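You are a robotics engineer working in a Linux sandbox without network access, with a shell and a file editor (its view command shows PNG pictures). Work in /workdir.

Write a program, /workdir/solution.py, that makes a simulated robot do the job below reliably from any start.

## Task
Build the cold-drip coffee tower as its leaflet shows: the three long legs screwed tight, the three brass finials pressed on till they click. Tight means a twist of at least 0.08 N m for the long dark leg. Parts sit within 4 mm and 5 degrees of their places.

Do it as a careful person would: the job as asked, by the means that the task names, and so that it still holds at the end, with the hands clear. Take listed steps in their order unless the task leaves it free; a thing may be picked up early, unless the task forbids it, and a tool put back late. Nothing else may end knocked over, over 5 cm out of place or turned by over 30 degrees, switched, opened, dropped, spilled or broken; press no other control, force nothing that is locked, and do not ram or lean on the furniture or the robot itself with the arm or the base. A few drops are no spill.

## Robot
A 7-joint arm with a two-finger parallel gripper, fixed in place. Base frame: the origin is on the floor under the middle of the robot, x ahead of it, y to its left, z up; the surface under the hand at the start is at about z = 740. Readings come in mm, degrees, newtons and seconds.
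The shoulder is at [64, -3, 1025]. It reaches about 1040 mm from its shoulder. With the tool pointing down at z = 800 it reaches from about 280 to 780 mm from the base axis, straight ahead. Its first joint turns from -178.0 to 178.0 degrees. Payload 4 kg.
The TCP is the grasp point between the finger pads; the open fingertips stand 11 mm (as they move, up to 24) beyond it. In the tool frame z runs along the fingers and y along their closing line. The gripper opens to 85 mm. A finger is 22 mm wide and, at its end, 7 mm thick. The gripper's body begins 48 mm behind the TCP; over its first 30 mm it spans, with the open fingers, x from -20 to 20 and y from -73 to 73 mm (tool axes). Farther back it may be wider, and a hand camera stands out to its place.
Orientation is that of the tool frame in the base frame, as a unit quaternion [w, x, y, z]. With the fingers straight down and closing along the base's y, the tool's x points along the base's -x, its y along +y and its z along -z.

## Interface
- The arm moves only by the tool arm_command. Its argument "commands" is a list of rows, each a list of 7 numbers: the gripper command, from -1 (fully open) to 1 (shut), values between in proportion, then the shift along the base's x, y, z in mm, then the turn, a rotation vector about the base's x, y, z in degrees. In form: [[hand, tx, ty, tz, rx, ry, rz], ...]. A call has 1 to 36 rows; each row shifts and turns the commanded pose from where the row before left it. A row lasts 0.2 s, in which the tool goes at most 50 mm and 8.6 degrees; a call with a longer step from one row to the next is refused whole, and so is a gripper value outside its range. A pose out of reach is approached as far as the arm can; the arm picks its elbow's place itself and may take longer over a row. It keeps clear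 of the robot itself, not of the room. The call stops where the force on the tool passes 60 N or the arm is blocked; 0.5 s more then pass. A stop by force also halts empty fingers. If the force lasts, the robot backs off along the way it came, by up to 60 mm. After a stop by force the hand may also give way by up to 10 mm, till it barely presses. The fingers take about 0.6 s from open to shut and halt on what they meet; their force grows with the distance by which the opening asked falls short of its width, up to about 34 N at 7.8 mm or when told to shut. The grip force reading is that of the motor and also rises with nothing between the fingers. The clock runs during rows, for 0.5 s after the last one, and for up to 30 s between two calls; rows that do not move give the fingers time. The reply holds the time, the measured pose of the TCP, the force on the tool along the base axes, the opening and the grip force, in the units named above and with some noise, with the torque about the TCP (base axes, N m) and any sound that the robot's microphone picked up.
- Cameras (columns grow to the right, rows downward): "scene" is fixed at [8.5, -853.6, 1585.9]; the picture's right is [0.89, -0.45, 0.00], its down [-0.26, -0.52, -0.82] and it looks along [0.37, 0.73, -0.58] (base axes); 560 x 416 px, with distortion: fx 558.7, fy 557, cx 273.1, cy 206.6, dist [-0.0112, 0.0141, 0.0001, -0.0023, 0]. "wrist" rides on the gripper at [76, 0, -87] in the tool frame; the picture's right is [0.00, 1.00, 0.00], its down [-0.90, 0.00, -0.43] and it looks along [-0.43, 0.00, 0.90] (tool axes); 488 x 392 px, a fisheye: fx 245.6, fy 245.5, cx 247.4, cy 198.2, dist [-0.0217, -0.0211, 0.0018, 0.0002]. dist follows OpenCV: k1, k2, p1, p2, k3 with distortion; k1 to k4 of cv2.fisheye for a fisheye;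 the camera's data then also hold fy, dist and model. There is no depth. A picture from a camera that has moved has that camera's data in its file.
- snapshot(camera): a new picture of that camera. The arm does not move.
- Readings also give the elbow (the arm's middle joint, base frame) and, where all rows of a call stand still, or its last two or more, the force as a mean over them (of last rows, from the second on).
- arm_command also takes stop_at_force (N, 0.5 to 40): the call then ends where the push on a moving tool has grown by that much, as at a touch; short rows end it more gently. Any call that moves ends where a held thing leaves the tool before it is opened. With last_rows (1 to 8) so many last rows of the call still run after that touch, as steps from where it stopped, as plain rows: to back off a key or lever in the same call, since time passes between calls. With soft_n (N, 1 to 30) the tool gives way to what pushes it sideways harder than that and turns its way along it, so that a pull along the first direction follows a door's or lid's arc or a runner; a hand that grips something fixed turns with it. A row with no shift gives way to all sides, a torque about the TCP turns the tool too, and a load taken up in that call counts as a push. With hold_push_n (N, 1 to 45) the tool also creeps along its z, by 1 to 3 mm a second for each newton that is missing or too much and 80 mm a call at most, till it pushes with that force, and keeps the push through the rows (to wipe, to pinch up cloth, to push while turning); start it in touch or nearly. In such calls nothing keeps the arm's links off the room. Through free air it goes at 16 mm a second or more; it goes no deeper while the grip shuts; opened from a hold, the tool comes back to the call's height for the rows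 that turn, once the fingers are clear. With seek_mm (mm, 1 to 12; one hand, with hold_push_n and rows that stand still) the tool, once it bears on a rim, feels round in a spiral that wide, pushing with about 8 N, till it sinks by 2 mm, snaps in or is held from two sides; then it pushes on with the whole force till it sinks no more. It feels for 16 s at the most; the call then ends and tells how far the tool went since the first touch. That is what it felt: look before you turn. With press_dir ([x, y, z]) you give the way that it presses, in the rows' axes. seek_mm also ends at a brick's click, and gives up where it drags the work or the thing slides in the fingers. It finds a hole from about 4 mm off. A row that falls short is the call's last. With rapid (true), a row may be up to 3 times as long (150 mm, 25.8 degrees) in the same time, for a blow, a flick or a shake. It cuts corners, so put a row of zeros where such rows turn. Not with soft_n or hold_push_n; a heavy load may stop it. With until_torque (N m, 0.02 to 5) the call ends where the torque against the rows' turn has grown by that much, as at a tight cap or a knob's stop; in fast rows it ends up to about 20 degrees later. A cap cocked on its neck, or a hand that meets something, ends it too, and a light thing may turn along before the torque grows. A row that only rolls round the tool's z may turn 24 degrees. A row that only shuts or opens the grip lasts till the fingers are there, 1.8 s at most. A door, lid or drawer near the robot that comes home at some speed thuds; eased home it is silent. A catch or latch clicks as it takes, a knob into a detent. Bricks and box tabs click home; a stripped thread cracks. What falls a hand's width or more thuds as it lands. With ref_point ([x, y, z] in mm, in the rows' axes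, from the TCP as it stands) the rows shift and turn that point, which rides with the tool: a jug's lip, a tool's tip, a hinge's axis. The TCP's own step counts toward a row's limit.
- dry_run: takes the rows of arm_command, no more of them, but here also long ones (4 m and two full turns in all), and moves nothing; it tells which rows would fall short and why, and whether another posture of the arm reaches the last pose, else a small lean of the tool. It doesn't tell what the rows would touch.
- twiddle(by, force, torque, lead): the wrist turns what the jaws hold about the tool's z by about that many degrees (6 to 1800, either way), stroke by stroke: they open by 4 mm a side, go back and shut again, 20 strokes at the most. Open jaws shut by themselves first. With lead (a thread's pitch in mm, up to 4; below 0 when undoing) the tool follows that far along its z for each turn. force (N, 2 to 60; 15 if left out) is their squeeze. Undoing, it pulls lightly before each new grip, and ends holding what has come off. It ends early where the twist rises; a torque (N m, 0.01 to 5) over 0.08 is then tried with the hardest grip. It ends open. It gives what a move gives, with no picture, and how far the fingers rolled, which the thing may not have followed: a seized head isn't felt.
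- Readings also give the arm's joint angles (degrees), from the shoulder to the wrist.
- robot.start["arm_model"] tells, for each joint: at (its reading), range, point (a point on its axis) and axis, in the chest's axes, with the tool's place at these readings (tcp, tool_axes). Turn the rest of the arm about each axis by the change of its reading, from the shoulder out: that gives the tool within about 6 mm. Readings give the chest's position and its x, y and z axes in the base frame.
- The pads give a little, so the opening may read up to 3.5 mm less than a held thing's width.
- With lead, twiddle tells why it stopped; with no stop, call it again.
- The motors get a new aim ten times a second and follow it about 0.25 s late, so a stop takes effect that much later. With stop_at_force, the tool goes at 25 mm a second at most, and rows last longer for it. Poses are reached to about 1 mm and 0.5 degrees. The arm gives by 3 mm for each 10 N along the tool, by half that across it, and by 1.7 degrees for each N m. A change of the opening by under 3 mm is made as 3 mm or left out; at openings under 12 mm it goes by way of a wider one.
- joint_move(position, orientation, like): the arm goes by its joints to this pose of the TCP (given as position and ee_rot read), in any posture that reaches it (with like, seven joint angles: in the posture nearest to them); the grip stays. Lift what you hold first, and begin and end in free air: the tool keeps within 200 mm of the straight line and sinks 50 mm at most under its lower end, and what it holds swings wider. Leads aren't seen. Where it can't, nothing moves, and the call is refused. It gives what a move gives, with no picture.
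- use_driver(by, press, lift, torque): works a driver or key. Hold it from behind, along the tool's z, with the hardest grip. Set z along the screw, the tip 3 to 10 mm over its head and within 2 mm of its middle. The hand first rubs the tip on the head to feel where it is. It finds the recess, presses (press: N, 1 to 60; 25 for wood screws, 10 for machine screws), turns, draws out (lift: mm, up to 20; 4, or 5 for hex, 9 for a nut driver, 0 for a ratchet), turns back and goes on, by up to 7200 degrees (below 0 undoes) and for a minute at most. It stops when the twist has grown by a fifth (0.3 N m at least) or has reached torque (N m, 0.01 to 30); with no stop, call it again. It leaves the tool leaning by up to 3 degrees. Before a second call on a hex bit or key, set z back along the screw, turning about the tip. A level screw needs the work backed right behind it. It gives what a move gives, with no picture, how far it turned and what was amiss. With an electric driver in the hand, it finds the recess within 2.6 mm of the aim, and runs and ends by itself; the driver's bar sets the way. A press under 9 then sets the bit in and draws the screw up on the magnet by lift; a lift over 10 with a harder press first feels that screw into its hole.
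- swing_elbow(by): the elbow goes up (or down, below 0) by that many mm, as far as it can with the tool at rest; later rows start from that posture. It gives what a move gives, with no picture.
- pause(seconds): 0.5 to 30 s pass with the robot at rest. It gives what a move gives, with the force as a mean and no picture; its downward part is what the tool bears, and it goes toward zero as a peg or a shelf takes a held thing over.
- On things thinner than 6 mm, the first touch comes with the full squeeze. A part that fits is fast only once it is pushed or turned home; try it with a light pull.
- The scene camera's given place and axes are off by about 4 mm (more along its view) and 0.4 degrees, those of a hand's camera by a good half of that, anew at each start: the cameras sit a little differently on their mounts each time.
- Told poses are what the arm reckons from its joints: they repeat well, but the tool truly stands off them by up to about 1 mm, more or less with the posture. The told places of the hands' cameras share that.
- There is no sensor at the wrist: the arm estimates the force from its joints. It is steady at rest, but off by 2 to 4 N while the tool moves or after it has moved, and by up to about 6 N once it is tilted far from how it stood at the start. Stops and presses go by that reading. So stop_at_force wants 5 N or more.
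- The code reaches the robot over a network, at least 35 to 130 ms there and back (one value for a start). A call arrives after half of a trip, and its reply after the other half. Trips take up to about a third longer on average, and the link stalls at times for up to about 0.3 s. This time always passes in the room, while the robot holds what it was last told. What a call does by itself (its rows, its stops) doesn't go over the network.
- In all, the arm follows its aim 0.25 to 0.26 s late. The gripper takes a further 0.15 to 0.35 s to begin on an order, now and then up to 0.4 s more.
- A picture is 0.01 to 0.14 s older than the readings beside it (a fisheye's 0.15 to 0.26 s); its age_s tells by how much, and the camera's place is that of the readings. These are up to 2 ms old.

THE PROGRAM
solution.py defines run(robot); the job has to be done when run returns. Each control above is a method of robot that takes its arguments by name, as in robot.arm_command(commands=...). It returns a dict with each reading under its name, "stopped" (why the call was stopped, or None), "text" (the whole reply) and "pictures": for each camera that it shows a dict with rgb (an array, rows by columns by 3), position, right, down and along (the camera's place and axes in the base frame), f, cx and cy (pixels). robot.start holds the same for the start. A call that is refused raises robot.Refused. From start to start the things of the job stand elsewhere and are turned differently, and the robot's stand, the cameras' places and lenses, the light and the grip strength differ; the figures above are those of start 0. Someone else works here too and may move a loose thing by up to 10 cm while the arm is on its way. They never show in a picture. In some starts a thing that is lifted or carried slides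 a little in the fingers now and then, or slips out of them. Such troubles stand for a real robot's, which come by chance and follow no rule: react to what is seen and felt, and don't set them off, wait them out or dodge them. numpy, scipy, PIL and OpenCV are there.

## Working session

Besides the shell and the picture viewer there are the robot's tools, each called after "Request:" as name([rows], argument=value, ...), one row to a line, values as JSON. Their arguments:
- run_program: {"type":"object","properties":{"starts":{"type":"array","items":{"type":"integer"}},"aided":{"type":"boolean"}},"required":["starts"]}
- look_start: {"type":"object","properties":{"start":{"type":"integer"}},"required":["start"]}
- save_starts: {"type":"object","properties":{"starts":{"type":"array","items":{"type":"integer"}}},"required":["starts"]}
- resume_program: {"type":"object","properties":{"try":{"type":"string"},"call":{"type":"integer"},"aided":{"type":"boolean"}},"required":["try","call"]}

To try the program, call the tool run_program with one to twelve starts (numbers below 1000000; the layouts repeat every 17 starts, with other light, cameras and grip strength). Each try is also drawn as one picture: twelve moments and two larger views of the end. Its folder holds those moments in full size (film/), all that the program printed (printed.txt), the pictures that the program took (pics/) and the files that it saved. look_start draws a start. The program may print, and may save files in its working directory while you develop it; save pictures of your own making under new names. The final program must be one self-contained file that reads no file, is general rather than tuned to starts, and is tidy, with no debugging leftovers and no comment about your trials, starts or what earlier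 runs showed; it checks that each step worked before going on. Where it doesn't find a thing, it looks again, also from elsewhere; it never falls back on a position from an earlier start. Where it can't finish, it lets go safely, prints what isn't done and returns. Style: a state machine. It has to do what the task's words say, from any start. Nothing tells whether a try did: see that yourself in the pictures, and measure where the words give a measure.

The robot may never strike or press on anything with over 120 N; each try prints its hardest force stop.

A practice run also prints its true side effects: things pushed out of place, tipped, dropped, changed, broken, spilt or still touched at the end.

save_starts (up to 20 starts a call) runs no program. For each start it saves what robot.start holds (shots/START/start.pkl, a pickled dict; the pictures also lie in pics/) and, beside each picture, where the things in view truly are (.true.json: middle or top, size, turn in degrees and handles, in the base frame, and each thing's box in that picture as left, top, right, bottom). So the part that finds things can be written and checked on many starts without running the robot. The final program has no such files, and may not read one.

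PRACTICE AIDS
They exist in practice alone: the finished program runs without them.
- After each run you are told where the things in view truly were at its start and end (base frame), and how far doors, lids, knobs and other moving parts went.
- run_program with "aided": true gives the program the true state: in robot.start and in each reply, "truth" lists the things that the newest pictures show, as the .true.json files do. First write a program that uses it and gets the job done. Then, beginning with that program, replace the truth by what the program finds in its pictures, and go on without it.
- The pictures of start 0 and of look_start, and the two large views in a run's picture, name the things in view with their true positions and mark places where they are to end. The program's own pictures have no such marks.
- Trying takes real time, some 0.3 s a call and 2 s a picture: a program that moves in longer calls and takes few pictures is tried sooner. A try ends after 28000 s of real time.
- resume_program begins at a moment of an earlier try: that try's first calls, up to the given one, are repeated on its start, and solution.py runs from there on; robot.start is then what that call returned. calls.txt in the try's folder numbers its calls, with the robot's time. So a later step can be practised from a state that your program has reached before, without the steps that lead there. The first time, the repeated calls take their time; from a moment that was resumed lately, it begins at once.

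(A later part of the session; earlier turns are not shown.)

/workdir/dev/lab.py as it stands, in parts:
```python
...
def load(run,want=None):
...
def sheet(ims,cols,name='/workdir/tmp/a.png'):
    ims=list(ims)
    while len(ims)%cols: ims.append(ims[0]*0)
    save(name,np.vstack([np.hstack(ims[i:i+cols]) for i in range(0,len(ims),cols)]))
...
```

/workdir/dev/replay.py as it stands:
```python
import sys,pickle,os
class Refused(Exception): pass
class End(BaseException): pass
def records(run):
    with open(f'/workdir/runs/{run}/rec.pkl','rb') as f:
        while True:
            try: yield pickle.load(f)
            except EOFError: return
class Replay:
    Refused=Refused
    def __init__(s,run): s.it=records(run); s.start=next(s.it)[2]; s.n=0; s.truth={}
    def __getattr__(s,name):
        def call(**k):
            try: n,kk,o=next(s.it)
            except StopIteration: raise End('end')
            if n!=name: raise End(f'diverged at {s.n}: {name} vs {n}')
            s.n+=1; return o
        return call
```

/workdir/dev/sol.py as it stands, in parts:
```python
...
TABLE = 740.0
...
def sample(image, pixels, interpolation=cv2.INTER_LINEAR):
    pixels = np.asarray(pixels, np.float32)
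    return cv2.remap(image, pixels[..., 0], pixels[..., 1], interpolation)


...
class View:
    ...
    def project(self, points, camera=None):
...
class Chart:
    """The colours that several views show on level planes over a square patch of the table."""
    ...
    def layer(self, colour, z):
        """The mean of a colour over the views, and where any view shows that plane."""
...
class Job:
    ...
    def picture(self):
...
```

```bash
cd /workdir; sed -n 1,260p src/g_job.py
```

```text
# ---------------------------------------------------------------- the job

SWEEP = [(330, a) for a in (-65, -35, -5, 25, 55)] + [(560, a) for a in (55, 31, 7, -17, -41, -65)]
THREAD = 4.0
PECKS = [np.zeros(3), *(1.3 * heading(np.arange(0, 360, 60))), *(2.6 * heading(np.arange(30, 360, 60)))]
PATIENCE = 12


def aloft(distance, azimuth):
    """A pose high over the table."""
    return Pose(SHOULDER + heading(azimuth) * distance, pointing_down(azimuth, 10)).at_height(1130)


class Job:
    """The state machine: each state is a method that returns the next one."""

    def __init__(self, robot):
        self.robot, self.arm, self.scene = robot, Arm(robot), Scene()
        self.table_colour, self.mount_error = np.array([140.0, 170.0, 155.0]), None
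        self.views, self.checked, self.cleared = [], [], []
        self.part = self.plan = self.shelf = self.stroke = None
        self.hold = self.held_width = self.origin = None
        self.felt_home = False
        self.troubles = self.attempts = 0

    def run(self):
        state = self.survey
        while state:
            try:
                state = state()
            except (Trouble, self.robot.Refused) as trouble:
                print(f"trouble with part {len(self.scene.built) + 1}: {trouble}")
                self.troubles += 1
                state = self.recover if self.troubles <= PATIENCE else self.give_up

    # ---- moving and looking

    def in_the_way(self):
        return self.scene.things(but=[self.part] if self.hold else [])

    def body(self):
        opening = max(self.arm.opening, 8)
        return laden(self.part, self.hold, opening) if self.hold else skin_of(hand_solids(opening))

    def way_to(self, goal):
        return route(self.arm.pose, goal, self.body(), self.in_the_way(), CARRYING if self.hold else EMPTY_HANDED)

    def travel(self, goal):
        poses = self.way_to(goal)
        if poses is None:
            raise Trouble("there is no free way for the hand")
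        self.arm.follow(poses)

    def picture(self):
        self.arm.rest()
        view = View(self.robot.snapshot(camera="wrist")["pictures"]["wrist"], self.table_colour)
        self.table_colour = view.table_colour
        if self.mount_error is not None:
            view.mount(self.mount_error)
        view.hide(self.arm.pose, hand_solids(self.arm.opening))
        return view

    def look_at(self, point, distance, turned=0.0, through=(), leaning=0.0):
        """A picture of a point from about that distance, with the hand turned about so far off its azimuth."""
        sight = np.array([-np.sin(np.radians(20)), 0, np.cos(np.radians(20))])
        poses, costs = [], []
        for farther, roll, lean in product((0, 60, 130, 220), range(-150, 151, 15), (0, 12, 25, 40, 55, -15)):
            axes = pointing_down(bearing(point - SHOULDER) + roll, lean)
            poses.append(Pose(point - axes @ (sight * (distance + farther) + CAMERA), axes))
            costs.append(farther / 40 + abs(roll - turned) / 15 + abs(lean - leaning) / 12)
        body, things = self.body(), self.in_the_way()
        around = point + 14 * heading(np.arange(0, 360, 60))
        for hidden, k in product((0, 3, 6), np.argsort(costs)):
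            pose = poses[k]
            if (slack(pose.p, pose.R) > 6 and blocked(around, pose(CAMERA), self.scene.things(through)).sum() <= hidden
                    and pose_costs([pose], body, things)[0] < 4 and self.way_to(pose)):
                self.travel(pose)
                return self.picture()
        raise Trouble("there is no place to look from")

    # ---- the part in the hand

    def goal(self):
        """The pose that the part is being taken to."""
        return (self.shelf or self.scene.seat()) @ self.plan.rest

    def entry(self):
        return 0.0 if self.shelf else self.scene.step.entry

    def tool_at_goal(self, above):
        return (self.goal() @ self.hold.inverse()).moved(above * UP)

    def height_over_goal(self):
        return self.arm.pose(self.hold.p)[2] - self.goal().p[2]

    def start_of_seat(self):
        """How far over its seat the part comes to rest by itself."""
        return THREAD if self.scene.step.kind is LEG else 0.0

    def in_seat(self):
        return self.part.kind is self.scene.step.kind and np.linalg.norm(self.part.pose.p - self.scene.seat().p) < 10

    def holds(self):
        return bool(self.hold) and abs(self.arm.opening - self.held_width) < 1.8

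    def confirm_hold(self):
        if not self.holds():
            raise Trouble(f"the {self.part.kind.name} has slipped out of the fingers")
        self.part.pose = self.arm.pose @ self.hold

    def fit_hold(self, view, spread, searches):
        """Fits the held part's outline; `spread` is across the pads, toward them and up."""
        pivot = standing(*self.part.pose(self.plan.grip.middle), bearing(self.arm.pose.R[:, 1]) - 90)
        return self.scene.fit([view], [self.part], spread, searches, pivot)

    def inspect_hold(self):
        """Takes a picture of the part in the fingers, and follows it where it has plainly swung or slid sideways."""
        view, part = self.picture(), self.part
        self.confirm_hold()
        straight, swung = (self.fit_hold(view, spread, (18, 12, 7, 4, 2, 2)) for spread in ((0, 0, 8, 0, 0, 0), (1, 0, 8, 0, 4, 1)))
        if swung.reaches(0.65) and swung.met > 1.3 * straight.met:
            middle = part.pose(self.plan.grip.middle)
            part.pose = (swung.change @ part.pose).moved((middle - swung.change(middle)) * UP)
            self.hold = self.arm.pose.inverse() @ part.pose
        return view.without([part, Thing(part.kind, part.pose.moved(-SLIDE * UP))])

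    def lower(self, aside):
        """Takes the part that far to the side of its seat and lowers it till it touches; tells at what height."""
        near = self.entry() + 3
        self.arm.settle(self.tool_at_goal(max(self.height_over_goal(), near)).moved(aside), self.hold.p)
        if not self.arm.feel((near - self.height_over_goal()) * UP):
            self.arm.settle(self.tool_at_goal(near).moved(aside), self.hold.p)
            self.arm.feel(-(near + 6 - self.start_of_seat()) * UP)
        self.confirm_hold()
        return self.height_over_goal()

    def lift_off(self):
        """Lifts the part over the rim of its seat, even if it has slid far down in the fingers."""
        self.arm.rise(self.entry() + 4 - np.clip(self.height_over_goal() - 30, 0, self.entry()), 4.0)

    def goes_home(self, aside):
        if self.lower(aside) > self.start_of_seat() + 2:
            self.arm.press(10)
            self.confirm_hold()
        if abs(self.height_over_goal() - self.start_of_seat()) <= (ASKEW if self.plan.grip.tilt else 2.5):
            return True
        self.arm.ease_off()
        self.lift_off()
        return False

    def find_shelf(self):
        """A free spot to which the part in the hand can be taken, or else the place that it came from."""
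        for spot in self.scene.free_spots(self.part):
            shelves = [spot @ standing(0, 0, 0, spin) for spin in ALL_ROUND]
            tools = [shelf @ self.plan.rest @ self.hold.inverse() for shelf in shelves]
            costs = pose_costs(tools, skin_of(hand_solids(self.arm.opening + 10)), self.in_the_way(), HEADROOM)
            if costs.min() < 100 and self.way_to(tools[costs.argmin()].moved(HEADROOM * UP)):
                return shelves[costs.argmin()]
        return self.origin @ self.plan.rest.inverse()

    def clear_part(self):
        """Raises the fingers till they are over the part."""
        self.arm.rise(max(self.part.skin[:, 2].max() + 12 - self.arm.pose(self.body())[:, 2].min(), 10))

    # ---- states

    def survey(self):
        """Sweeps the camera over the table and finds the tower and the parts."""
        if self.scene.base:
            self.travel(aloft(330, bearing(self.arm.pose.p - SHOULDER)))
        self.arm.grip(WIDE_OPEN)
        self.arm.unfold(aloft(*SWEEP[0]).moved(20 * UP))
        self.views = []
        for place in SWEEP:
            self.arm.follow([aloft(*place)], 45)
            self.views.append(self.picture())
        if self.mount_error is None:
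            likeness, pose = Chart(self.views, (520, 0), 680, 4.0).find(BASE)[0]
            if likeness < 0.4:
                raise Trouble("the base is not to be seen")
            self.scene.base = Thing(BASE, pose)
        elif not self.scene.follow_tower(self.views) and not self.scene.find_tower(self.views):
            raise Trouble("the tower is not to be seen")
        self.scene.find_others(self.views)
        if self.mount_error is None:
            return self.calibrate
        self.scene.take_stock(self.views)
        self.scene.note_bare_table()
        return self.choose

    def calibrate(self):
        """Looks at the base from several sides, to learn how the camera sits on the hand."""
        scene = self.scene
        self.arm.raise_elbow()
        scene.find_missing(self.views)
        views = [self.look_at(scene.base.pose((5, 0, 30)), distance, turned, [scene.base])
                 for distance, turned in ((300, -105), (210, -75), (190, -15), (290, 15), (210, 60), (250, 105))]
        result = match(views, [scene.base], scene.things(but=[scene.base]), scene.base.pose, (10, 10, 0, 0, 0, 5),
                       (14, 9, 5, 3, 2, 2), (3, 3, 3, 0.5, 0.5, 0.5))
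        if not result.reaches(0.6):
            raise Trouble("the base is not where it was")
        scene.base.pose, self.mount_error = result.change @ scene.base.pose, result.mount
        self.views += views
        for view in self.views:
            view.mount(self.mount_error)
        scene.loose = []
        scene.find_others(self.views)
        scene.find_missing(self.views)
        scene.note_rest()
        scene.note_bare_table()
        scene.first_views = [view.without(scene.loose) for view in self.views]
        return self.choose

    def choose(self):
        """Picks out the next part, or first one that the growing tower would box in."""
        scene = self.scene
        if len(scene.built) == len(STEPS):
            return self.finish
        kind = scene.step.kind
        for thing in scene.loose:
            if thing.kind is not kind and thing not in self.checked:
                self.checked.append(thing)
                if not thing.upright or boxed_in(scene, thing):
                    self.part = thing
                    return self.prepare
        candidates = [thing for thing in scene.loose if thing.kind is kind]
        if candidates:
            if self.part not in candidates:
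                self.part = min(candidates, key=lambda thing: np.linalg.norm(thing.pose.p - scene.seat().p))
            return self.prepare
        if self.felt_home and self.troubles > 2:
            self.part = Thing(kind, scene.seat())
            scene.loose.append(self.part)
            return self.accept
        self.part, scene.ghosts = None, []
        scene.upset.setdefault(kind, scene.seat().p)
        raise Trouble(f"no {kind.name} is to be seen")

    def examine(self):
        """Has a close look at the part; tells whether it is there."""
        scene, part = self.scene, self.part
        if part.kind in scene.upset and not self.in_seat():
            views = [self.look_at(part.middle, 170 + part.kind.height / 2, turned, [part], -15) for turned in (-105, 0, 105)]
            return scene.identify(views, part) > (0.27 if part.kind in (BEAKER, TANK, CYLINDER, FILTER) else 0.36)
        return scene.refine([self.look_at(part.middle, 230 + part.kind.height / 2, through=[part])], part)

    def prepare(self):
        """Plans how to take the part to its seat, or else to a better place on the table."""
        scene, part = self.scene, self.part
        self.attempts += 1
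        if self.attempts > PATIENCE + 4:
            return self.give_up
        self.arm.raise_elbow()
        self.arm.grip(WIDE_OPEN)
        if not self.examine():
            scene.rule_out(part)
            raise Trouble(f"the {part.kind.name} is not where it was")
        self.shelf = self.plan = None
```

```bash
cd /workdir; sed -n 260,520p src/g_job.py
```

```text
        self.shelf = self.plan = None
        if part.kind is scene.step.kind and (part.upright or part.kind is VALVE):
            self.plan = plan_to_seat(scene, part)
        if self.plan is None:
            self.shelf, self.plan = plan_to_table(scene, part)
        return self.grasp if self.plan else self.make_room

    def make_room(self):
        """Pushes a part that the hand cannot grip into the open, or else first moves aside what stands nearest to it."""
        scene, part = self.scene, self.part
        self.stroke = plan_push(scene, part)
        if self.stroke:
            return self.push
        distances = {thing: thing.beside(part.skin).min() for thing in scene.loose if thing not in (part, *self.cleared)}
        for thing in sorted(distances, key=distances.get):
            self.shelf, self.plan = plan_to_table(scene, thing) if distances[thing] < 110 else (None, None)
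            if self.plan:
                self.part = thing
                self.cleared.append(thing)
                return self.grasp
        raise Trouble(f"the hand cannot get at the {part.kind.name}")

    def push(self):
        """Pushes the part along with the shut fingers."""
        start, shift = self.stroke
        rise = (self.part.skin[:, 2].max() + 12 - start(skin_of(hand_solids(0)))[:, 2].min()) * UP
        self.arm.grip(0)
        self.travel(start.moved(rise))
        self.arm.settle(start.moved(rise))
        if self.arm.feel(-rise, 9.0, 4.0) or self.arm.feel(shift, 9.0, 4.0):
            self.scene.barred.append(start)
        self.part.pose = self.part.pose.moved((self.arm.pose.p - start.p) * (1, 1, 0))
        self.scene.lose(self.part)
        self.arm.follow([self.arm.pose.moved(-4 * unit(shift))])
        self.arm.rise(rise[2] + 20)
        return self.search

    def grasp(self):
        """Hovers over the part, looks closely, goes down and grips it."""
        part, grip = self.part, self.plan.grip
        rise = hover(part, grip)
        self.arm.grip(grip.width + grip.play)
        self.travel((part.pose @ self.plan.tool).moved(rise))
        result = self.scene.fit([self.picture()], [part], (4, 4, 0, 0, 0, 2), (8, 5, 3, 2))
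        if result.reaches():
            part.pose = result.change @ part.pose
        elif result.shown >= 20 and not result.reaches(0.5 if part.upright else 0.3) and self.troubles < 4:
            self.scene.rule_out(part)
            raise Trouble(f"the {part.kind.name} is not where it was")
        target = part.pose @ self.plan.tool
        self.arm.settle(target.moved(rise))
        if self.arm.feel(target.p - self.arm.pose.p, 9.0, 4.0):
            self.scene.barred.append(target)
            raise Trouble(f"the fingers met something on their way to the {part.kind.name}")
        self.arm.settle(target, (0, 0, fingertips(grip.width)))
        self.arm.grip(grip.width - 5)
        self.arm.rest(1)
        if abs(self.arm.opening - grip.width + 0.3) > 2.5:
            raise Trouble(f"the fingers did not close on the {part.kind.name}")
        hold = self.arm.pose.inverse() @ part.pose
        self.hold, self.held_width = hold.moved((0, -hold(grip.middle)[1], 0)), self.arm.opening
        if part.kind in (LEG, FINIAL) and self.in_seat():
            return self.release
        self.felt_home, self.origin = False, part.pose
        self.confirm_hold()
        result = self.fit_hold(self.picture(), (1.5, 0.3, 0, 0, 0, 2), (6, 4, 2, 2))
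        if result.reaches(0.65):
            self.hold = self.arm.pose.inverse() @ result.change @ part.pose
        return self.carry

    def carry(self):
        """Lifts the part, takes it over its seat and measures both."""
        self.arm.rise(20, 4.0)
        if self.part.kind is PLATE and not self.shelf:
            aside = -165 * unit(self.scene.base.pose.R @ np.multiply(self.plan.grip.middle, (1, 1, 0)))
            lookouts = [self.tool_at_goal(self.entry() + above).moved(aside) for above in range(70, 20, -10)]
            for lookout in [pose for pose in lookouts if slack(pose.p, pose.R) > 4 and self.way_to(pose)][:1]:
                self.travel(lookout)
                self.find_seat(self.inspect_hold())
        self.travel(self.tool_at_goal(self.entry() + HEADROOM))
        view = self.inspect_hold()
        if self.shelf:
            return self.put_down
        if self.part.kind is not PLATE:
            self.find_seat(view)
        return self.seat

    def find_seat(self, view):
        if not self.scene.follow_tower([view]):
            raise Trouble("the tower is not where it was")

    def put_down(self):
        self.arm.settle(self.tool_at_goal(HEADROOM), self.hold.p)
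        self.arm.feel(-(HEADROOM + 8) * UP)
        self.confirm_hold()
        return self.release

    def seat(self):
        """Lowers the part into its seat by feel."""
        self.arm.heard = ""
        return self.release if self.goes_home(PECKS[0]) else self.probe

    def probe(self):
        """Sets the part on the rim of its seat, to feel how far it has slid down in the fingers."""
        slide = self.lower(6.5 * self.arm.pose.R[:, 1] * (1, 1, 0)) - self.entry()
        self.arm.ease_off()
        if not -4 < slide < 32:
            raise Trouble("the seat is not to be felt where it should be")
        self.hold = self.hold.moved(-slide * UP @ self.arm.pose.R)
        self.arm.rise(3, 4.0)
        self.inspect_hold()
        return self.peck

    def peck(self):
        """Tries the seat again, and then a little to each side."""
        if any(self.goes_home(aside) for aside in PECKS):
            return self.release
        raise Trouble(f"the {self.part.kind.name} does not go into its seat")

    def release(self):
        part = self.part
        self.arm.ease_off()
        part.pose, self.hold = self.arm.pose @ self.hold, None
        self.arm.grip(self.plan.grip.width + 10)
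        if self.shelf:
            self.clear_part()
            part.pose = self.goal()
            return self.search if self.troubles > 1 else self.choose
        self.felt_home = part.kind not in (LEG, FINIAL)
        return {LEG: self.screw, FINIAL: self.snap_on}.get(part.kind, self.check)

    def screw(self):
        """Turns the leg down its stud till the twist rises, then nips it up till it slips in the hardest grip."""
        seat, grip = self.scene.seat(), GRIPS[LEG][0]
        start = Pose(seat.p) @ grip.tool(bearing(seat.p - SHOULDER) + 60, 0)
        turned = 0.0
        for _ in range(6):
            above = start.moved(max(THREAD - turned / 360, 0) * UP)
            self.arm.follow([above])
            self.arm.settle(above)
            rolled, tight = self.arm.twiddle(520, 0.14)
            turned += rolled
            if self.arm.opening < 10:
                raise Trouble("the leg is not between the fingers")
            if tight and (turned > 1300 or rolled < 20):
                break
        else:
            raise Trouble("the leg does not come tight")
        self.arm.grip(0)
        self.arm.send([(0, 0, 0, 0, 0, -4)] * 6 + [np.zeros(6)] * 2)
        self.arm.grip(grip.width + 10)
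        self.part.pose, self.felt_home = seat, True
        return self.check

    def snap_on(self):
        """Presses the finial with the shut fingertips, harder and harder, till it clicks."""
        self.clear_part()
        self.arm.grip(0)
        top = self.scene.seat()((0, 0, FINIAL.height + 7))
        leans = [(yaw, lean) for lean in (0, 6, -6, 12, -12) for yaw in range(0, 360, 15)]
        poses = [Pose(top, pointing_down(*way)) @ Pose((0, 0, -fingertips(0))) for way in leans]
        costs = pose_costs(poses, self.body(), self.scene.things(but=[self.part]), 10)
        above = poses[np.argmin(costs + [abs(lean) / 3 + abs(wrap(yaw - self.arm.pose.yaw)) / 90 for yaw, lean in leans])]
        self.travel(above.moved(10 * UP))
        self.arm.settle(above, (0, 0, fingertips(0)))
        self.arm.feel(-12 * UP)
        for _ in range(32):
            if "snap" in self.arm.heard or self.arm.force[2] > 53:
                break
            self.arm.send([(0, 0, -2, 0, 0, 0), np.zeros(6)])
        self.arm.send([(0, 0, 10, 0, 0, 0)] * 4)
        if "snap" not in self.arm.heard:
            raise Trouble("the finial has not clicked")
        self.felt_home = True
        return self.check

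    def check(self):
        """Looks from two sides whether the part sits where it belongs."""
        scene, part = self.scene, self.part
        self.clear_part()
        self.arm.grip(WIDE_OPEN)
        views = [self.look_at(part.pose((0, 0, part.kind.height)), 180, turned, [part]) for turned in (-45, 45)]
        scene.follow_tower(views, (12, 7, 4, 2))
        seat = scene.seat()
        part.pose = seat
        if not scene.refine(views, part, (2, 2, 0.5, 2, 2, 2), (5, 3, 2, 2), share=0.38):
            raise Trouble(f"the {part.kind.name} is not to be seen in its place")
        off = np.linalg.norm((part.middle - seat((0, 0, part.kind.height / 2))) * (1, 1, 0.8))
        if off > 3.5 or part.pose.tilt > 4:
            raise Trouble(f"the {part.kind.name} sits {off:.0f} mm and {part.pose.tilt:.0f} degrees off its place")
        part.pose = standing(*part.middle[:2], seat.p[2], seat.yaw)
        return self.accept

    def accept(self):
        self.scene.loose.remove(self.part)
        self.scene.built.append(self.part)
        self.scene.barred, self.cleared, self.part, self.felt_home = [], [], None, False
        self.troubles = self.attempts = 0
        return self.choose

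    def recover(self):
        """Gets clear, then tries again with what is still in the hand, or looks for what is not."""
        scene, part = self.scene, self.part
        self.arm.rest()
        if self.holds():
            if self.troubles > 1 and part.kind is not VALVE and not self.shelf:
                self.shelf = self.find_shelf()
            self.arm.rise(self.entry() + 10)
            return self.carry
        if self.hold:
            part.pose, self.hold = self.arm.pose @ self.hold, None
            if not self.shelf and np.linalg.norm((part.pose.p - scene.seat().p)[:2]) < 10:
                part.pose = scene.seat().moved(self.start_of_seat() * UP)
            else:
                part.pose = standing(*part.middle[:2], TABLE)
                scene.lose(part)
        if part:
            scene.upset.setdefault(part.kind, part.middle)
        self.arm.grip(self.arm.opening + 8)
        self.arm.rise(50)
        return self.search if part else self.survey

    def search(self):
        """Looks round the place where the part was last seen, and over the whole table if it is not there."""
        self.arm.grip(WIDE_OPEN)
        self.views = [self.look_at(self.part.middle, 330, turned, [self.part]) for turned in (-75, 0, 75)]
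        self.scene.take_stock(self.views)
        return self.survey if self.troubles > 1 or self.scene.lacks(self.part.kind) else self.choose

    def give_up(self):
        """Puts down what is in the hand, gets clear and tells what is missing."""
        with suppress(Trouble, self.robot.Refused):
            if self.holds():
                self.shelf = self.find_shelf()
                self.travel(self.tool_at_goal(HEADROOM))
        with suppress(Trouble, self.robot.Refused):
            if self.holds():
                self.arm.feel(-(self.arm.pose.p[2] - TABLE) * UP, pace=4.0)
            self.arm.grip(self.arm.opening + 12)
            self.arm.rise(100)
        print("not done:", ", ".join(step.kind.name for step in STEPS[len(self.scene.built):]))
        return None

    def finish(self):
        self.travel(aloft(330, bearing(self.arm.pose.p - SHOULDER)))
        print("the tower is built")
        return None


def run(robot):
    Job(robot).run()
```

```bash
cd /workdir; cp -r src dev/src_v6; cat dev/lab.py; cat dev/hook.py; cat dev/drop2_tail.py; cat dev/ed.py; ls runs | tail -40; cat dev/t30.py
```

```text
"""offline helpers: pictures of a run with their context"""
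import re,sys,time,glob,os
import numpy as np, cv2
from sol import *
from replay import records
from common import save
np.set_printoptions(precision=2,suppress=True,linewidth=200)
NAMES={'walnut plate':PLATE,'long dark leg':LEG,'short black post':POST,'brass finial':FINIAL,'red banded beaker':BEAKER,'blue banded tank':TANK,'green flanged cylinder':CYLINDER,'stalked filter disc':FILTER,'valve pin':VALVE,'red funnel lid':RED_LID,'blue tank lid':BLUE_LID}
def find_run(run):
    return os.path.basename(glob.glob(f'/workdir/runs/{run}*')[0]) if not os.path.exists(f'/workdir/runs/{run}') else run
def load(run,want=None):
    run=find_run(run); log=open(f'/workdir/runs/{run}/log.txt').read()
    m=re.findall(r'\d+/\d+ \[([^\]]*)\] ->',log); mount=np.array(m[-1].split(),float) if m else np.zeros(6)
    states=[(int(a),int(b),c,d.strip()) for a,b,c,d in re.findall(r'^#(\d+) t=\d+ \[(\d+)\] (\w+) ([a-z ]*)',log,re.M)]
    out={}; tc=np.array([140,170,155.]); last=None
    for n,(name,k,o) in enumerate(records(run)):
        if name!='snapshot':
            if 'position' in o: last=o
            continue
        if k.get('camera')!='wrist': continue
        st=[s for s in states if s[0]<n][-1]
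        if want and not want(n,*st[1:]): continue
        v=View(o['pictures']['wrist'],tc); tc=v.table_colour; v.mount(mount)
        w,x,y,z=last['ee_rot']; v.tool=Pose(last['position'],Rotation.from_quat([x,y,z,w]).as_matrix()); v.opening=last['opening']
        v.hide(v.tool,hand_solids(v.opening)); v.n=n; v.step,v.state,v.part=st[1:]; v.truth=o.get('truth'); v.run=run; v.mnt=mount
        out[n]=v
    return out
def true_things(v,kind=None):
    T=v.truth['things'] if isinstance(v.truth,dict) else v.truth
    return [Thing(NAMES[t['name']],standing(*t['centre'][:2],t['foot_top_z'][0],t['yaw'])) for t in T if t['name'] in NAMES and (kind is None or NAMES[t['name']] is kind)]
def overlay(v,things,half=60,sc=4,centre=None,dots=True):
    rgb=(v.picture['rgb']*(0.75+0.25*v.open[...,None])).astype(np.uint8)
    im=cv2.resize(rgb,None,fx=sc,fy=sc,interpolation=cv2.INTER_CUBIC); al=[]
    for t in things:
        for o in t.kind.outlines:
            P=t.pose(o.edge(t.pose.inverse()(v.camera.p))[0])
            for u in (v.project(P)+.5)*sc-.5:
                if dots: cv2.circle(im,(int(round(u[0])),int(round(u[1]))),1,(255,0,255),-1)
                al.append(u)
    m=(np.min(al,0)+np.max(al,0))/2 if centre is None else np.array(centre)*sc
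    im=cv2.getRectSubPix(im,(int(2*half*sc),int(2*half*sc)),(float(int(m[0])),float(int(m[1]))))
    cv2.putText(im,f'{getattr(v,"run","")[9:]}#{getattr(v,"n","")}',(3,14),0,0.5,(255,255,0),1); return im
def sheet(ims,cols,name='/workdir/tmp/a.png'):
    ims=list(ims)
    while len(ims)%cols: ims.append(ims[0]*0)
    save(name,np.vstack([np.hstack(ims[i:i+cols]) for i in range(0,len(ims),cols)]))
def fitdims(groups,params,searches=(6,4,3,2,2),zs=0.01,verbose=True,others=None):
    """groups: [(views, thing)], params: [(object, attr)] or lists of them"""
    params=[p if isinstance(p,list) else [p] for p in params]
    def bump(p,d):
        for o,a in p:
            if callable(o): o(d)
            else: setattr(o,a,getattr(o,a)+d)
    for p in params: bump(p,.0137)
    N=len(params); M=N+4*len(groups)+1; sw=0.0
    for search in searches:
        A=[];b=[];shown=0;tag=[]
        for g,(views,t) in enumerate(groups):
            for v in views:
                for oi,o in enumerate(t.kind.outlines):
                    eye=t.pose.inverse()(v.camera.p); P,al,out=o.edge(eye)
                    if not len(P): continue
                    W=t.pose(P); u=v.project(W); nr=unit(v.project(t.pose(P+.1*al))-u)[:,::-1]*(1,-1); nr*=np.sign(((v.project(t.pose(P+.1*out))-u)*nr).sum(1))[:,None]
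                    vis=sample(v.open,u[None])[0]>.99
                    if others: vis&=~blocked(t.pose(P+out),v.camera.p,others(v,t))
                    off,f=find_edges(v,u,nr,o.colour,search); J=np.zeros((len(P),M)); ok=True
                    for i,p in enumerate(params):
                        bump(p,.002); Q=o.edge(eye)[0]; bump(p,-.002)
                        if len(Q)!=len(P): ok=False; break
                        J[:,i]=((v.project(t.pose(Q))-u)*nr).sum(1)/.002
                    if not ok: continue
                    for i in range(3): J[:,N+4*g+i]=((v.project(W+.01*np.eye(3)[i])-u)*nr).sum(1)/.01
                    J[:,N+4*g+3]=((v.project(t.pose(P@turn(UP*.01).T))-u)*nr).sum(1)/.01*bool(t.kind.turns)
                    J[:,-1]=not isinstance(o,Band); k=vis&f&(np.abs(J).max(1)<50)
                    A.append(J[k]); b.append((off-J[:,-1]*sw)[k]); shown+=vis.sum(); tag+=[oi]*k.sum()
        A=np.vstack(A);b=np.concatenate(b);x=np.zeros(M); pri=np.r_[np.full(N,3.),np.tile([5,5,zs,3],len(groups)),.3]**-2.
        for sc in np.linspace(search/2,.6,6):
            Wt=A.T/(1+((b-A@x)/sc)**2); H=Wt@A+np.diag(pri); x=np.linalg.solve(H,Wt@b-np.r_[np.zeros(M-1),sw/.09])
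        for p,d in zip(params,x): bump(p,d)
        for g,(_,t) in enumerate(groups): t.pose=Pose(t.pose.p+x[N+4*g:N+4*g+3],turn(UP*x[N+4*g+3])@t.pose.R)
        sw+=x[-1]
    r=b-A@x; sd=np.sqrt(np.diag(np.linalg.inv(H))); tag=np.array(tag)
    if verbose:
        print(groups[0][1].kind.name,f'met {(np.abs(r)<1).sum()}/{shown} swell {sw:.2f}',' '.join(f'{type(p[0][0]).__name__}.{p[0][1]}={p[0][0](0) if callable(p[0][0]) else getattr(*p[0]):.2f}±{s:.2f}' for p,s in zip(params,sd)),'per outline',[f'{(np.abs(r[tag==i])<1).sum()}/{(tag==i).sum()}' for i in np.unique(tag)])
def sets(pattern='*'):
    import pickle
    for f in sorted(glob.glob(f'/workdir/tmp/set_{pattern}.pkl')):
        L=pickle.load(open(f,'rb'))
        for v in L: v.open=v.open.astype(np.float32)
        yield os.path.basename(f)[4:-4],L
KN={k.name:k for k in list(globals().values()) if isinstance(k,Kind)}
def raw(v): return v.truth['things'] if isinstance(v.truth,dict) else v.truth
def true_middle(v,kind,near):
    L=[t for t in raw(v) if NAMES.get(t['name']) is kind]
    if not L: return None
    t=min(L,key=lambda t:np.linalg.norm(np.array(t['centre'])-near))
    return t if np.linalg.norm(np.array(t['centre'])-near)<90 else None
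def as_thing(t):
    kind=NAMES[t['name']]; p=standing(*t['centre'][:2],(t['foot_top_z'][0]+t['foot_top_z'][1]-kind.height)/2,t['yaw'])
    if kind is PLATE: p=p@standing(0,0,0,90)@standing(-11.6,0,0)
    return Thing(kind,p)


# ======== development only
import pickle, time, traceback, builtins
_log=open('log.txt','w')
def dbg(*a):
    builtins.print(*a,file=_log,flush=True)
def print(*a):
    dbg('>>',*a)
np.set_printoptions(precision=1,suppress=True,linewidth=200)
class Rec:
    def __init__(s,r): s.r=r; s.start=r.start; s.Refused=r.Refused; s.n=0; s.f=open('rec.pkl','wb'); s.truth={}; s.keep(r.start,'start',{})
    def keep(s,o,name,k):
        pickle.dump((name,k,{a:b for a,b in o.items()}),s.f); s.f.flush()
        if o.get('truth'): s.truth=o['truth']
    def __getattr__(s,name):
        def call(**k):
            o=getattr(s.r,name)(**k); s.n+=1; s.keep(o,name,k)
            if name!='snapshot' and (o.get('stopped') or o.get('heard') or 'hold_push_n' in k or name=='twiddle'):
                ex=[l for l in o['text'].split('\n') if l.split(':')[0] not in ('t','position','ee_rot','wrist_force','ft_torque','opening','finger_force','joint angles','elbow','chest position','chest axes') and not l.startswith('joints allow')]
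                dbg(f'    #{s.n}',name,{a:b for a,b in k.items() if a not in('commands','press_dir')},o['position'],'F',o['wrist_force'],'o',o['opening'],str(ex).replace('the force on the tool changed by as much as was asked','touch').split('; the commanded pose')[0][:200], np.round(o['joint angles']) if name=='twiddle' else '')
            return o
        return call
TN={'long leg':'long dark leg','short post':'short black post','filter disc':'stalked filter disc','blue lid':'blue tank lid'}
def true_of(job,t):
    c=t.pose((0,0,t.kind.height/2)) if t.kind is not PLATE else t.pose((11.7,0,4))
    T=job.robot.truth; T=T['things'] if isinstance(T,dict) and 'things' in T else T
    L=[x for x in T if x['name']==TN.get(t.kind.name,t.kind.name)]
    if not L: return ''
    x=min(L,key=lambda x:np.linalg.norm(x['centre']-c)); return f"true-est {x['centre']-c} z {x['foot_top_z']} tilt {x['tilt']}"
def _state(name):
    f=getattr(Job,name)
    def g(self):
        dbg(f'#{self.robot.n} t={self.arm.reading["t"]:.0f} [{len(self.scene.built)}] {name}',self.part.kind.name if self.part else '',self.arm.pose.p, 'j',np.round(self.arm.reading['joint angles']).astype(int) if name in('carry','seat') else '')
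        r=f(self)
        if name=='check' and self.part: dbg('   ',true_of(self,self.part))
        if name in('calibrate','survey','search'): dbg('    loose',len(self.scene.loose),'missing',[k.name for k in set(s.kind for s in STEPS) if sum(t.kind is k for t in self.scene.things())<sum(s.kind is k for s in STEPS)],[t.kind.name for t in self.scene.others])
        return r
    setattr(Job,name,g)
for _n in [n for n in 'survey calibrate prepare grasp carry seat screw snap_on check recover give_up finish search release probe peck put_down accept make_room push'.split() if hasattr(Job,n)]: _state(_n)
_match=match; _quiet=[0]
def match(views,things,others,pivot,spread,*a,**k):
    r=_match(views,things,others,pivot,spread,*a,**k); d=pivot.inverse()@r.change@pivot
    if not _quiet[0]: dbg('    match',things[-1].kind.name[:12],len(things),'v',len(views),d.p,turn_vector(d.R),f'{r.met}/{r.shown}',*( [np.array2string(r.mount,precision=2)] if r.mount.any() else []),'->',(r.change@things[-1].pose).p)
    return r
def _hush(f):
    def g(self,*a,**k):
        q=_quiet[0]; _quiet[0]=1
        try: return f(self,*a,**k)
        finally: _quiet[0]=q
    return g
Scene.take_stock=_hush(Scene.take_stock); Scene.find_missing=_hush(Scene.find_missing); Scene.find_others=_hush(Scene.find_others)
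_plan=make_plan
def make_plan(scene,part,seat,*a,**k):
    t=time.time(); r=_plan(scene,part,seat,*a,**k)
    if r: T=part.pose@r.tool; E=seat@r.rest@r.tool; dbg(f'    plan grip {r.grip.middle} yaw {T.yaw:.0f} lean {np.degrees(np.arcsin(T.R[2,0])):.0f} -> {seat.p} tilt {r.rest.tilt:.0f} yaw {E.yaw:.0f} lean {np.degrees(np.arcsin(E.R[2,0])):.0f} {time.time()-t:.1f}s')
    else: dbg('    plan none')
    return r
_ident=Scene.identify
def identify(self,views,part):
    q=_quiet[0]; _quiet[0]=1; t=time.time(); m=part.middle
    try: r=_ident(self,views,part)
    finally: _quiet[0]=q
    dbg(f'    identify {part.kind.name} from {m} score {r:.2f} middle {part.middle} tilt {part.pose.tilt:.0f} heading {bearing(part.pose.R[:,2]):.0f} {time.time()-t:.1f}s',true_of(JOB[0],part) if JOB else '')
    return r
Scene.identify=identify
JOB=[]
def run(robot):
    job=Job(robot if type(robot).__name__=='Replay' else Rec(robot)); t=time.time(); JOB.append(job)
    try: job.run()
    except Exception: dbg(traceback.format_exc()); raise
    import resource; dbg('real',time.time()-t,'calls',job.robot.n,'MB',resource.getrusage(resource.RUSAGE_SELF).ru_maxrss//1000)
_send=Arm.send
def send(self,steps,**o):
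    r=_send(self,steps,**o)
    if len(steps)==2 and steps[0][2]==-2: dbg('      push',self.pose.p[2].round(1),self.force,self.heard)
    return r
Arm.send=send


# ---- full build with some parts let fall on their way
import random
_carry=Job.carry
def carry(s):
    if not hasattr(s,'todo'):
        s.rng=random.Random(int(np.asarray(s.robot.start['pictures']['wrist']['rgb']).sum().item()))
        s.todo={s.rng.choice([0,1,2]),s.rng.choice([3,4,5,6,7]),s.rng.choice([7,8,9,10,11]),s.rng.choice([12,13,14]),s.rng.choice([15,16,17])}
        dbg('TODO',sorted(s.todo))
    k=len(s.scene.built)
    if k not in s.todo or s.shelf: return _carry(s)
    s.todo.remove(k); s.arm.rise(20,4.0)
    poses=s.way_to(s.tool_at_goal(s.entry()+HEADROOM))
    steps=s.arm.steps_to(poses[:max(3,int(len(poses)*s.rng.uniform(.15,.9)))],30.)
    rows=[[float(np.clip(1-2*s.arm.asked/85,-1,1)),*map(float,x)] for x in steps][:72]
    a=float(np.clip(1-2*(s.arm.asked+(25 if s.part.kind is not PLATE else 18))/85,-1,1))
    for r in rows[-2:]: r[0]=a
    rows+=[[a,0,0,0,0,0,0]]*4
    while rows:
        n=len(rows)-36 if len(rows)>36 else 36
        s.arm.note(s.robot.arm_command(commands=rows[:min(n,36)])); rows=rows[min(n,36):]
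    s.arm.asked=s.arm.opening
    dbg('DROP',k,s.part.kind.name,'from',(s.arm.pose@s.hold).p,s.arm.heard); s.arm.heard=''
    raise Trouble('dropped')
Job.carry=carry
def sub(f,a,b,c=1):
    f='/workdir/src/'+f if '/' not in f else f
    s=open(f).read(); assert s.count(a)>=1,(f,a); open(f,'w').write(s.replace(a,b) if c==0 else s.replace(a,b,c))
def between(f,a,b,new):
    f='/workdir/src/'+f if '/' not in f else f
    s=open(f).read(); i=s.index(a); j=s.index(b,i+1) if b else len(s); open(f,'w').write(s[:i]+new+s[j:])
017_start1
017_start4
017_start5
017_start8
017_start9
018_start10
018_start2
018_start6
018_start7
019_start10
019_start11
019_start2
019_start3
019_start6
019_start7
020_start12
020_start13
020_start14
020_start15
020_start16
020_start3
021_start1
021_start13
021_start4
021_start9
022_start0
023_start14
023_start8
024_start0
024_start1
024_start4
024_start5
024_start8
024_start9
025_start1
025_start12
025_start16
025_start3
025_start4
025_start8
# recovery feasibility: a part lies at a random place along its way
from t9 import *
import random
def case(k,i,seed):
    rng=np.random.default_rng(seed+1000*k+17*i); sc=scene_of(k)
    for j,st in enumerate(STEPS[:i+1]):
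        c=[t for t in sc.loose if t.kind is st.kind]; seat=sc.seat()
        if not c:
            if j==i: return None,None
            sc.built.append(Thing(st.kind,seat)); continue
        part=min(c,key=lambda t:np.linalg.norm(t.pose.p-seat.p))
        if j<i: part.pose=seat; sc.loose.remove(part); sc.built.append(part)
    kind=part.kind; a=part.pose.p.copy()
    if not TILTS[kind]: return None,None
    for _ in range(200):
        xy=(a+(seat.p-a)*rng.uniform(0,1))[:2]+rng.normal(0,55,2)
        tilt=TILTS[kind][0] if rng.random()<.85 else rng.choice(TILTS[kind])
        part.pose=kind.resting(tilt,rng.uniform(0,360),TABLE).moved((*xy,0))
        if overlap(part,sc.things(but=[part]))==0 and sc.room(part.skin[:,:2],but=[part]).min()>0 and sc.on_table(part.skin[:,:2]).all(): return sc,part
    return None,None
def recover(sc,part):
    log=''; cl=[]
    for n in range(8):
        if part.upright: return log+' OK'
        if part.kind is VALVE and sc.step.kind is VALVE and plan_to_seat(sc,part): return log+' seat OK'
        spot,p=plan_to_table(sc,part)
        if p: part.pose=spot@p.rest; part.straighten(); log+=f' t{part.pose.tilt:.0f}'
        if p and abs(part.pose.tilt-TOPPLING)<1 and part.kind in (RED_LID,BLUE_LID): return log+' OK'
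        if p: continue
        r=plan_push(sc,part)
        if r: part.pose=part.pose.moved(r[1]-8*unit(r[1])); log+=' push'; continue
        d={t:t.beside(part.skin).min() for t in sc.loose if t is not part and t not in cl}
        for t in sorted(d,key=d.get):
            s,p=plan_to_table(sc,t) if d[t]<110 else (None,None)
            if p: t.pose=s@p.rest; log+=' mv'; cl.append(t); break
        else: return log+' FAIL'
    return log+' LOOP'
if __name__=='__main__':
    for k,i,seed in eval(sys.argv[1]):
            sc,part=case(k,i,seed)
            if not sc: continue
            t0=time.time(); m=part.middle; h=bearing(part.pose.R[:,2]); tl=part.pose.tilt
            print(k,i,seed,part.kind.name[:8],np.round(m[:2]).astype(int),round(tl),round(h),recover(sc,part),f'{time.time()-t0:.0f}s',flush=True)
```

```bash
cd /workdir/dev; cat t9.py; cat > t36.py <<'E'
from lab import *
ims=[]
for run in sys.argv[1:]:
    V=list(load(run,lambda n,step,state,part: n<80 and state in('survey','calibrate')).values())
    c=Chart(V,(500,0),640,4.0)
    rgb=0;w=0
    pts=np.dstack([c.xy,np.full(c.xy.shape[:2],TABLE)])
    for v in V:
        u=v.project(pts).astype(np.float32); k=sample(v.open,u)*(400/np.linalg.norm(pts-v.camera.p,axis=-1))**4
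        rgb=rgb+k[...,None]*sample(v.picture['rgb'].astype(np.float32),u); w=w+k
    rgb=(rgb/(w[...,None]+1e-6)).astype(np.uint8)
    t=c.layer('table',TABLE)[0]; wh=c.layer('white',TABLE)[0]
    im=np.dstack([wh,t,0*t])*255
    ims+=[cv2.resize(x[::-1,::-1].astype(np.uint8),None,fx=1.3,fy=1.3) for x in (rgb,im)]
sheet(ims,4)
E
python t36.py 025_start1 025_start3 025_start12 025_start16
```

```text
# plan feasibility on saved scenes
from lab import *
import pickle,sol
def scene_of(k):
    b,loose,others,table=pickle.load(open(f'/workdir/tmp/scene{k}.pkl','rb'))
    sc=Scene(); sc.base=Thing(BASE,b); sc.loose=[Thing(KN[n],p) for n,p in loose]; sc.others=[Thing(KN[n],p) for n,p in others]; sc.table=table; sc.note_rest(); sc.note_bare_table()
    return sc
class FakeArm:
    def __init__(s): s.pose=aloft(400,0); s.opening=85
    def follow(s,poses,pace=0): s.pose=poses[-1]
class FakeRobot: start={}; Refused=Trouble
lean_of=lambda T:np.degrees(np.arcsin(T.R[2,0]))
if __name__=='__main__':
  for k in map(int,sys.argv[1:]):
    t0=time.time(); sc=scene_of(k); s=f'{k}:'
    job=Job(FakeRobot()); job.arm=FakeArm(); job.scene=sc; job.picture=lambda:None
    def look(tag,*a,**kw):
        global s
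        try: job.look_at(*a,**kw)
        except Trouble as e: s+=f' !{tag}'
    for t in sc.loose:
        if t.kind is not LEG and boxed_in(sc,t):
            try: spot,p=plan_to_table(sc,t); t.pose=spot; s+=f' [early {t.kind.name[:7]}]'
            except (Trouble,TypeError): s+=' [early NONE]'
    for i,st in enumerate(STEPS):
        c=[t for t in sc.loose if t.kind is st.kind]; seat=sc.seat()
        if not c: s+=f' [{i} missing]'; sc.built.append(Thing(st.kind,seat)); continue
        part=min(c,key=lambda t:np.linalg.norm(t.pose.p-seat.p))
        job.arm.opening=85
        look(f'look{i}',part.middle,230+st.kind.height/2,through=[part])
        p=plan_to_seat(sc,part)
        if p is None:
            try:
                spot,p=plan_to_table(sc,part); s+=f' [{i} relay {lean_of(part.pose@p.tool):.0f}]'; part.pose=(spot@p.rest).at_height(TABLE); p=plan_to_seat(sc,part)
            except (Trouble,AttributeError): p=None
        if p is None: s+=f' [{i} NONE]'
        else:
            T=part.pose@p.tool; lean=lean_of(T)
            if abs(lean)>1 or p.grip.cost: s+=f' {i}:{lean:.0f}'+('*' if p.grip.cost else '')
            job.part=part; job.hold=p.tool.inverse(); job.plan=p; job.arm.opening=p.grip.width; job.arm.pose=T.moved(20*UP)
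            try:
                if st.kind is PLATE:
                    aside = -165 * unit(sc.base.pose.R @ np.multiply(p.grip.middle, (1, 1, 0)))
                    L=[q for q in [job.tool_at_goal(st.entry+a).moved(aside) for a in range(70,20,-10)] if slack(q.p,q.R)>4 and job.way_to(q)]; s+=f' L{len(L)}'; L and job.travel(L[0])
                job.travel(job.tool_at_goal(st.entry+HEADROOM))
            except Trouble: s+=f' !carry{i}'
            job.origin=part.pose
            if np.linalg.norm((job.find_shelf()@p.rest).p-part.pose.p)<0.01: s+=f' !shelf{i}'
            job.hold=None
        part.pose=seat; job.arm.opening=85
        for tn in (-45,45): look(f'check{i}',part.pose((0,0,part.kind.height)),180,tn,[part])
        sc.loose.remove(part); sc.built.append(part)
    print(s,f'{time.time()-t0:.0f}s',flush=True)
```

View /workdir/tmp/a.png

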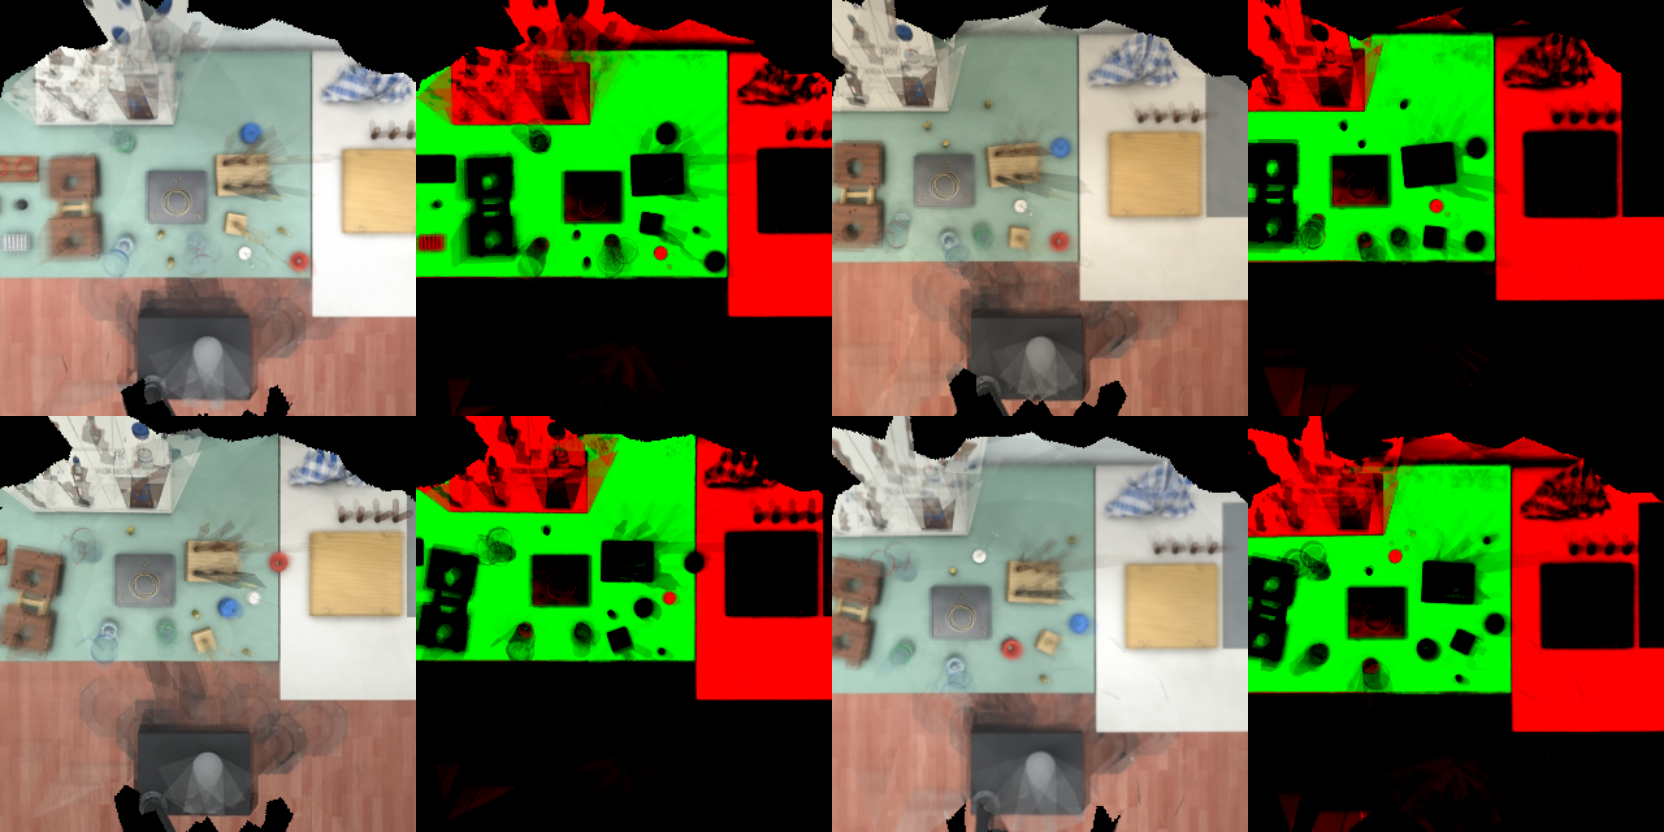

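```bash
cd /workdir; grep -n -E "loose|^>>|red funnel|TODO|DROP" runs/025_start12/log.txt | cut -c1-200 | head -30; grep -n -E "loose|^>>" runs/020_start12/log.txt | cut -c1-200 | head
```

```text
2:    loose 0 missing ['red funnel lid', 'valve pin', 'red banded beaker', 'short post', 'long leg', 'green flanged cylinder', 'filter disc', 'brass finial', 'blue banded tank', 'blue lid', 'walnut pl
5:    loose 18 missing [] ['rack', 'stand', 'leaflet', 'shelf rest']
15:TODO [0, 3, 9, 14, 17]
16:DROP 0 long leg from [687.9 182.4 805.8] 
17:>> trouble with part 1: dropped
23:    loose 18 missing [] ['rack', 'stand', 'leaflet', 'shelf rest']
120:DROP 3 red banded beaker from [688.1 288.  795.1] 
121:>> trouble with part 4: dropped
127:    loose 15 missing [] ['rack', 'stand', 'leaflet', 'shelf rest']
195:#522 t=1270 [4] prepare red funnel lid [618.3 181.4 922. ] j 
196:    match red funnel l 1 v 1 [-0.5  0.6  0. ] [0. 0. 0.] 70/72 -> [ 686.5 -215.3  740. ]
197:    match red funnel l 1 v 1 [-0.5  0.6  0. ] [0. 0. 0.] 70/72 -> [ 686.5 -215.3  740. ]
199:#526 t=1281 [4] grasp red funnel lid [ 691.9 -217.5  883.6] j 
200:    match red funnel l 1 v 1 [-0.3 -0.6  0. ] [0. 0. 0.] 63/72 -> [ 686.1 -215.9  740. ]
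201:    match red funnel l 1 v 1 [-0.3 -0.6  0. ] [0. 0. 0.] 63/72 -> [ 686.1 -215.9  740. ]
202:    match red funnel l 1 v 1 [ 0.1 -0.2  0. ] [0. 0. 0.] 42/56 -> [ 686.2 -216.1  740. ]
203:    match red funnel l 1 v 1 [ 0.1 -0.2  0. ] [0. 0. 0.] 41/56 -> [ 686.2 -216.1  740. ]
204:#549 t=1307 [4] carry red funnel lid [ 687.9 -214.7  767.6] j [ -8  68  24  44 -16  74  68]
205:    match red funnel l 1 v 1 [0.  0.  0.2] [0. 0. 0.] 43/56 -> [624.4 194.8 873.6]
206:    match red funnel l 1 v 1 [0.  0.  0.2] [0. 0. 0.] 43/56 -> [624.4 194.8 873.6]
207:    match red funnel l 1 v 1 [-0.1  0.   0.7] [-0.   1.3  0. ] 46/56 -> [624.8 194.8 874.1]
208:    match red funnel l 1 v 1 [-0.1  0.   0.7] [-0.   1.3 -0. ] 46/56 -> [624.8 194.8 874.1]
211:#554 t=1319 [4] seat red funnel lid [626.6 194.8 901. ] j [ 29  54  31  52 -26  87  -5]
213:#558 t=1332 [4] release red funnel lid [626.4 195.5 859.7] j 
214:#560 t=1334 [4] check red funnel lid [626.4 195.5 859.8] j 
217:    match red funnel l 1 v 2 [ 0.1 -0.1  0.3] [ 0.5 -0.8  0. ] 141/144 -> [624.2 195.5 832.3]
218:    match red funnel l 1 v 2 [ 0.1 -0.1  0.2] [ 0.5 -0.8  0. ] 142/144 -> [624.2 195.5 832.3]
220:#568 t=1347 [4] accept red funnel lid [618.3 184.3 929.7] j 
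235:    match red funnel l 6 v 1 [ 0.4 -0.1  0. ] [0.  0.  0.1] 277/323 -> [624.5 195.3 832. ]
236:    match red funnel l 6 v 1 [ 0.4 -0.1  0. ] [0.  0.  0.1] 276/323 -> [624.5 195.3 832. ]
2:    loose 0 missing ['long leg', 'blue banded tank', 'walnut plate', 'blue lid', 'short post', 'red funnel lid', 'valve pin', 'green flanged cylinder', 'filter disc', 'brass finial', 'red banded bea
5:    loose 18 missing [] ['rack', 'stand', 'leaflet']
522:>> the tower is built
```

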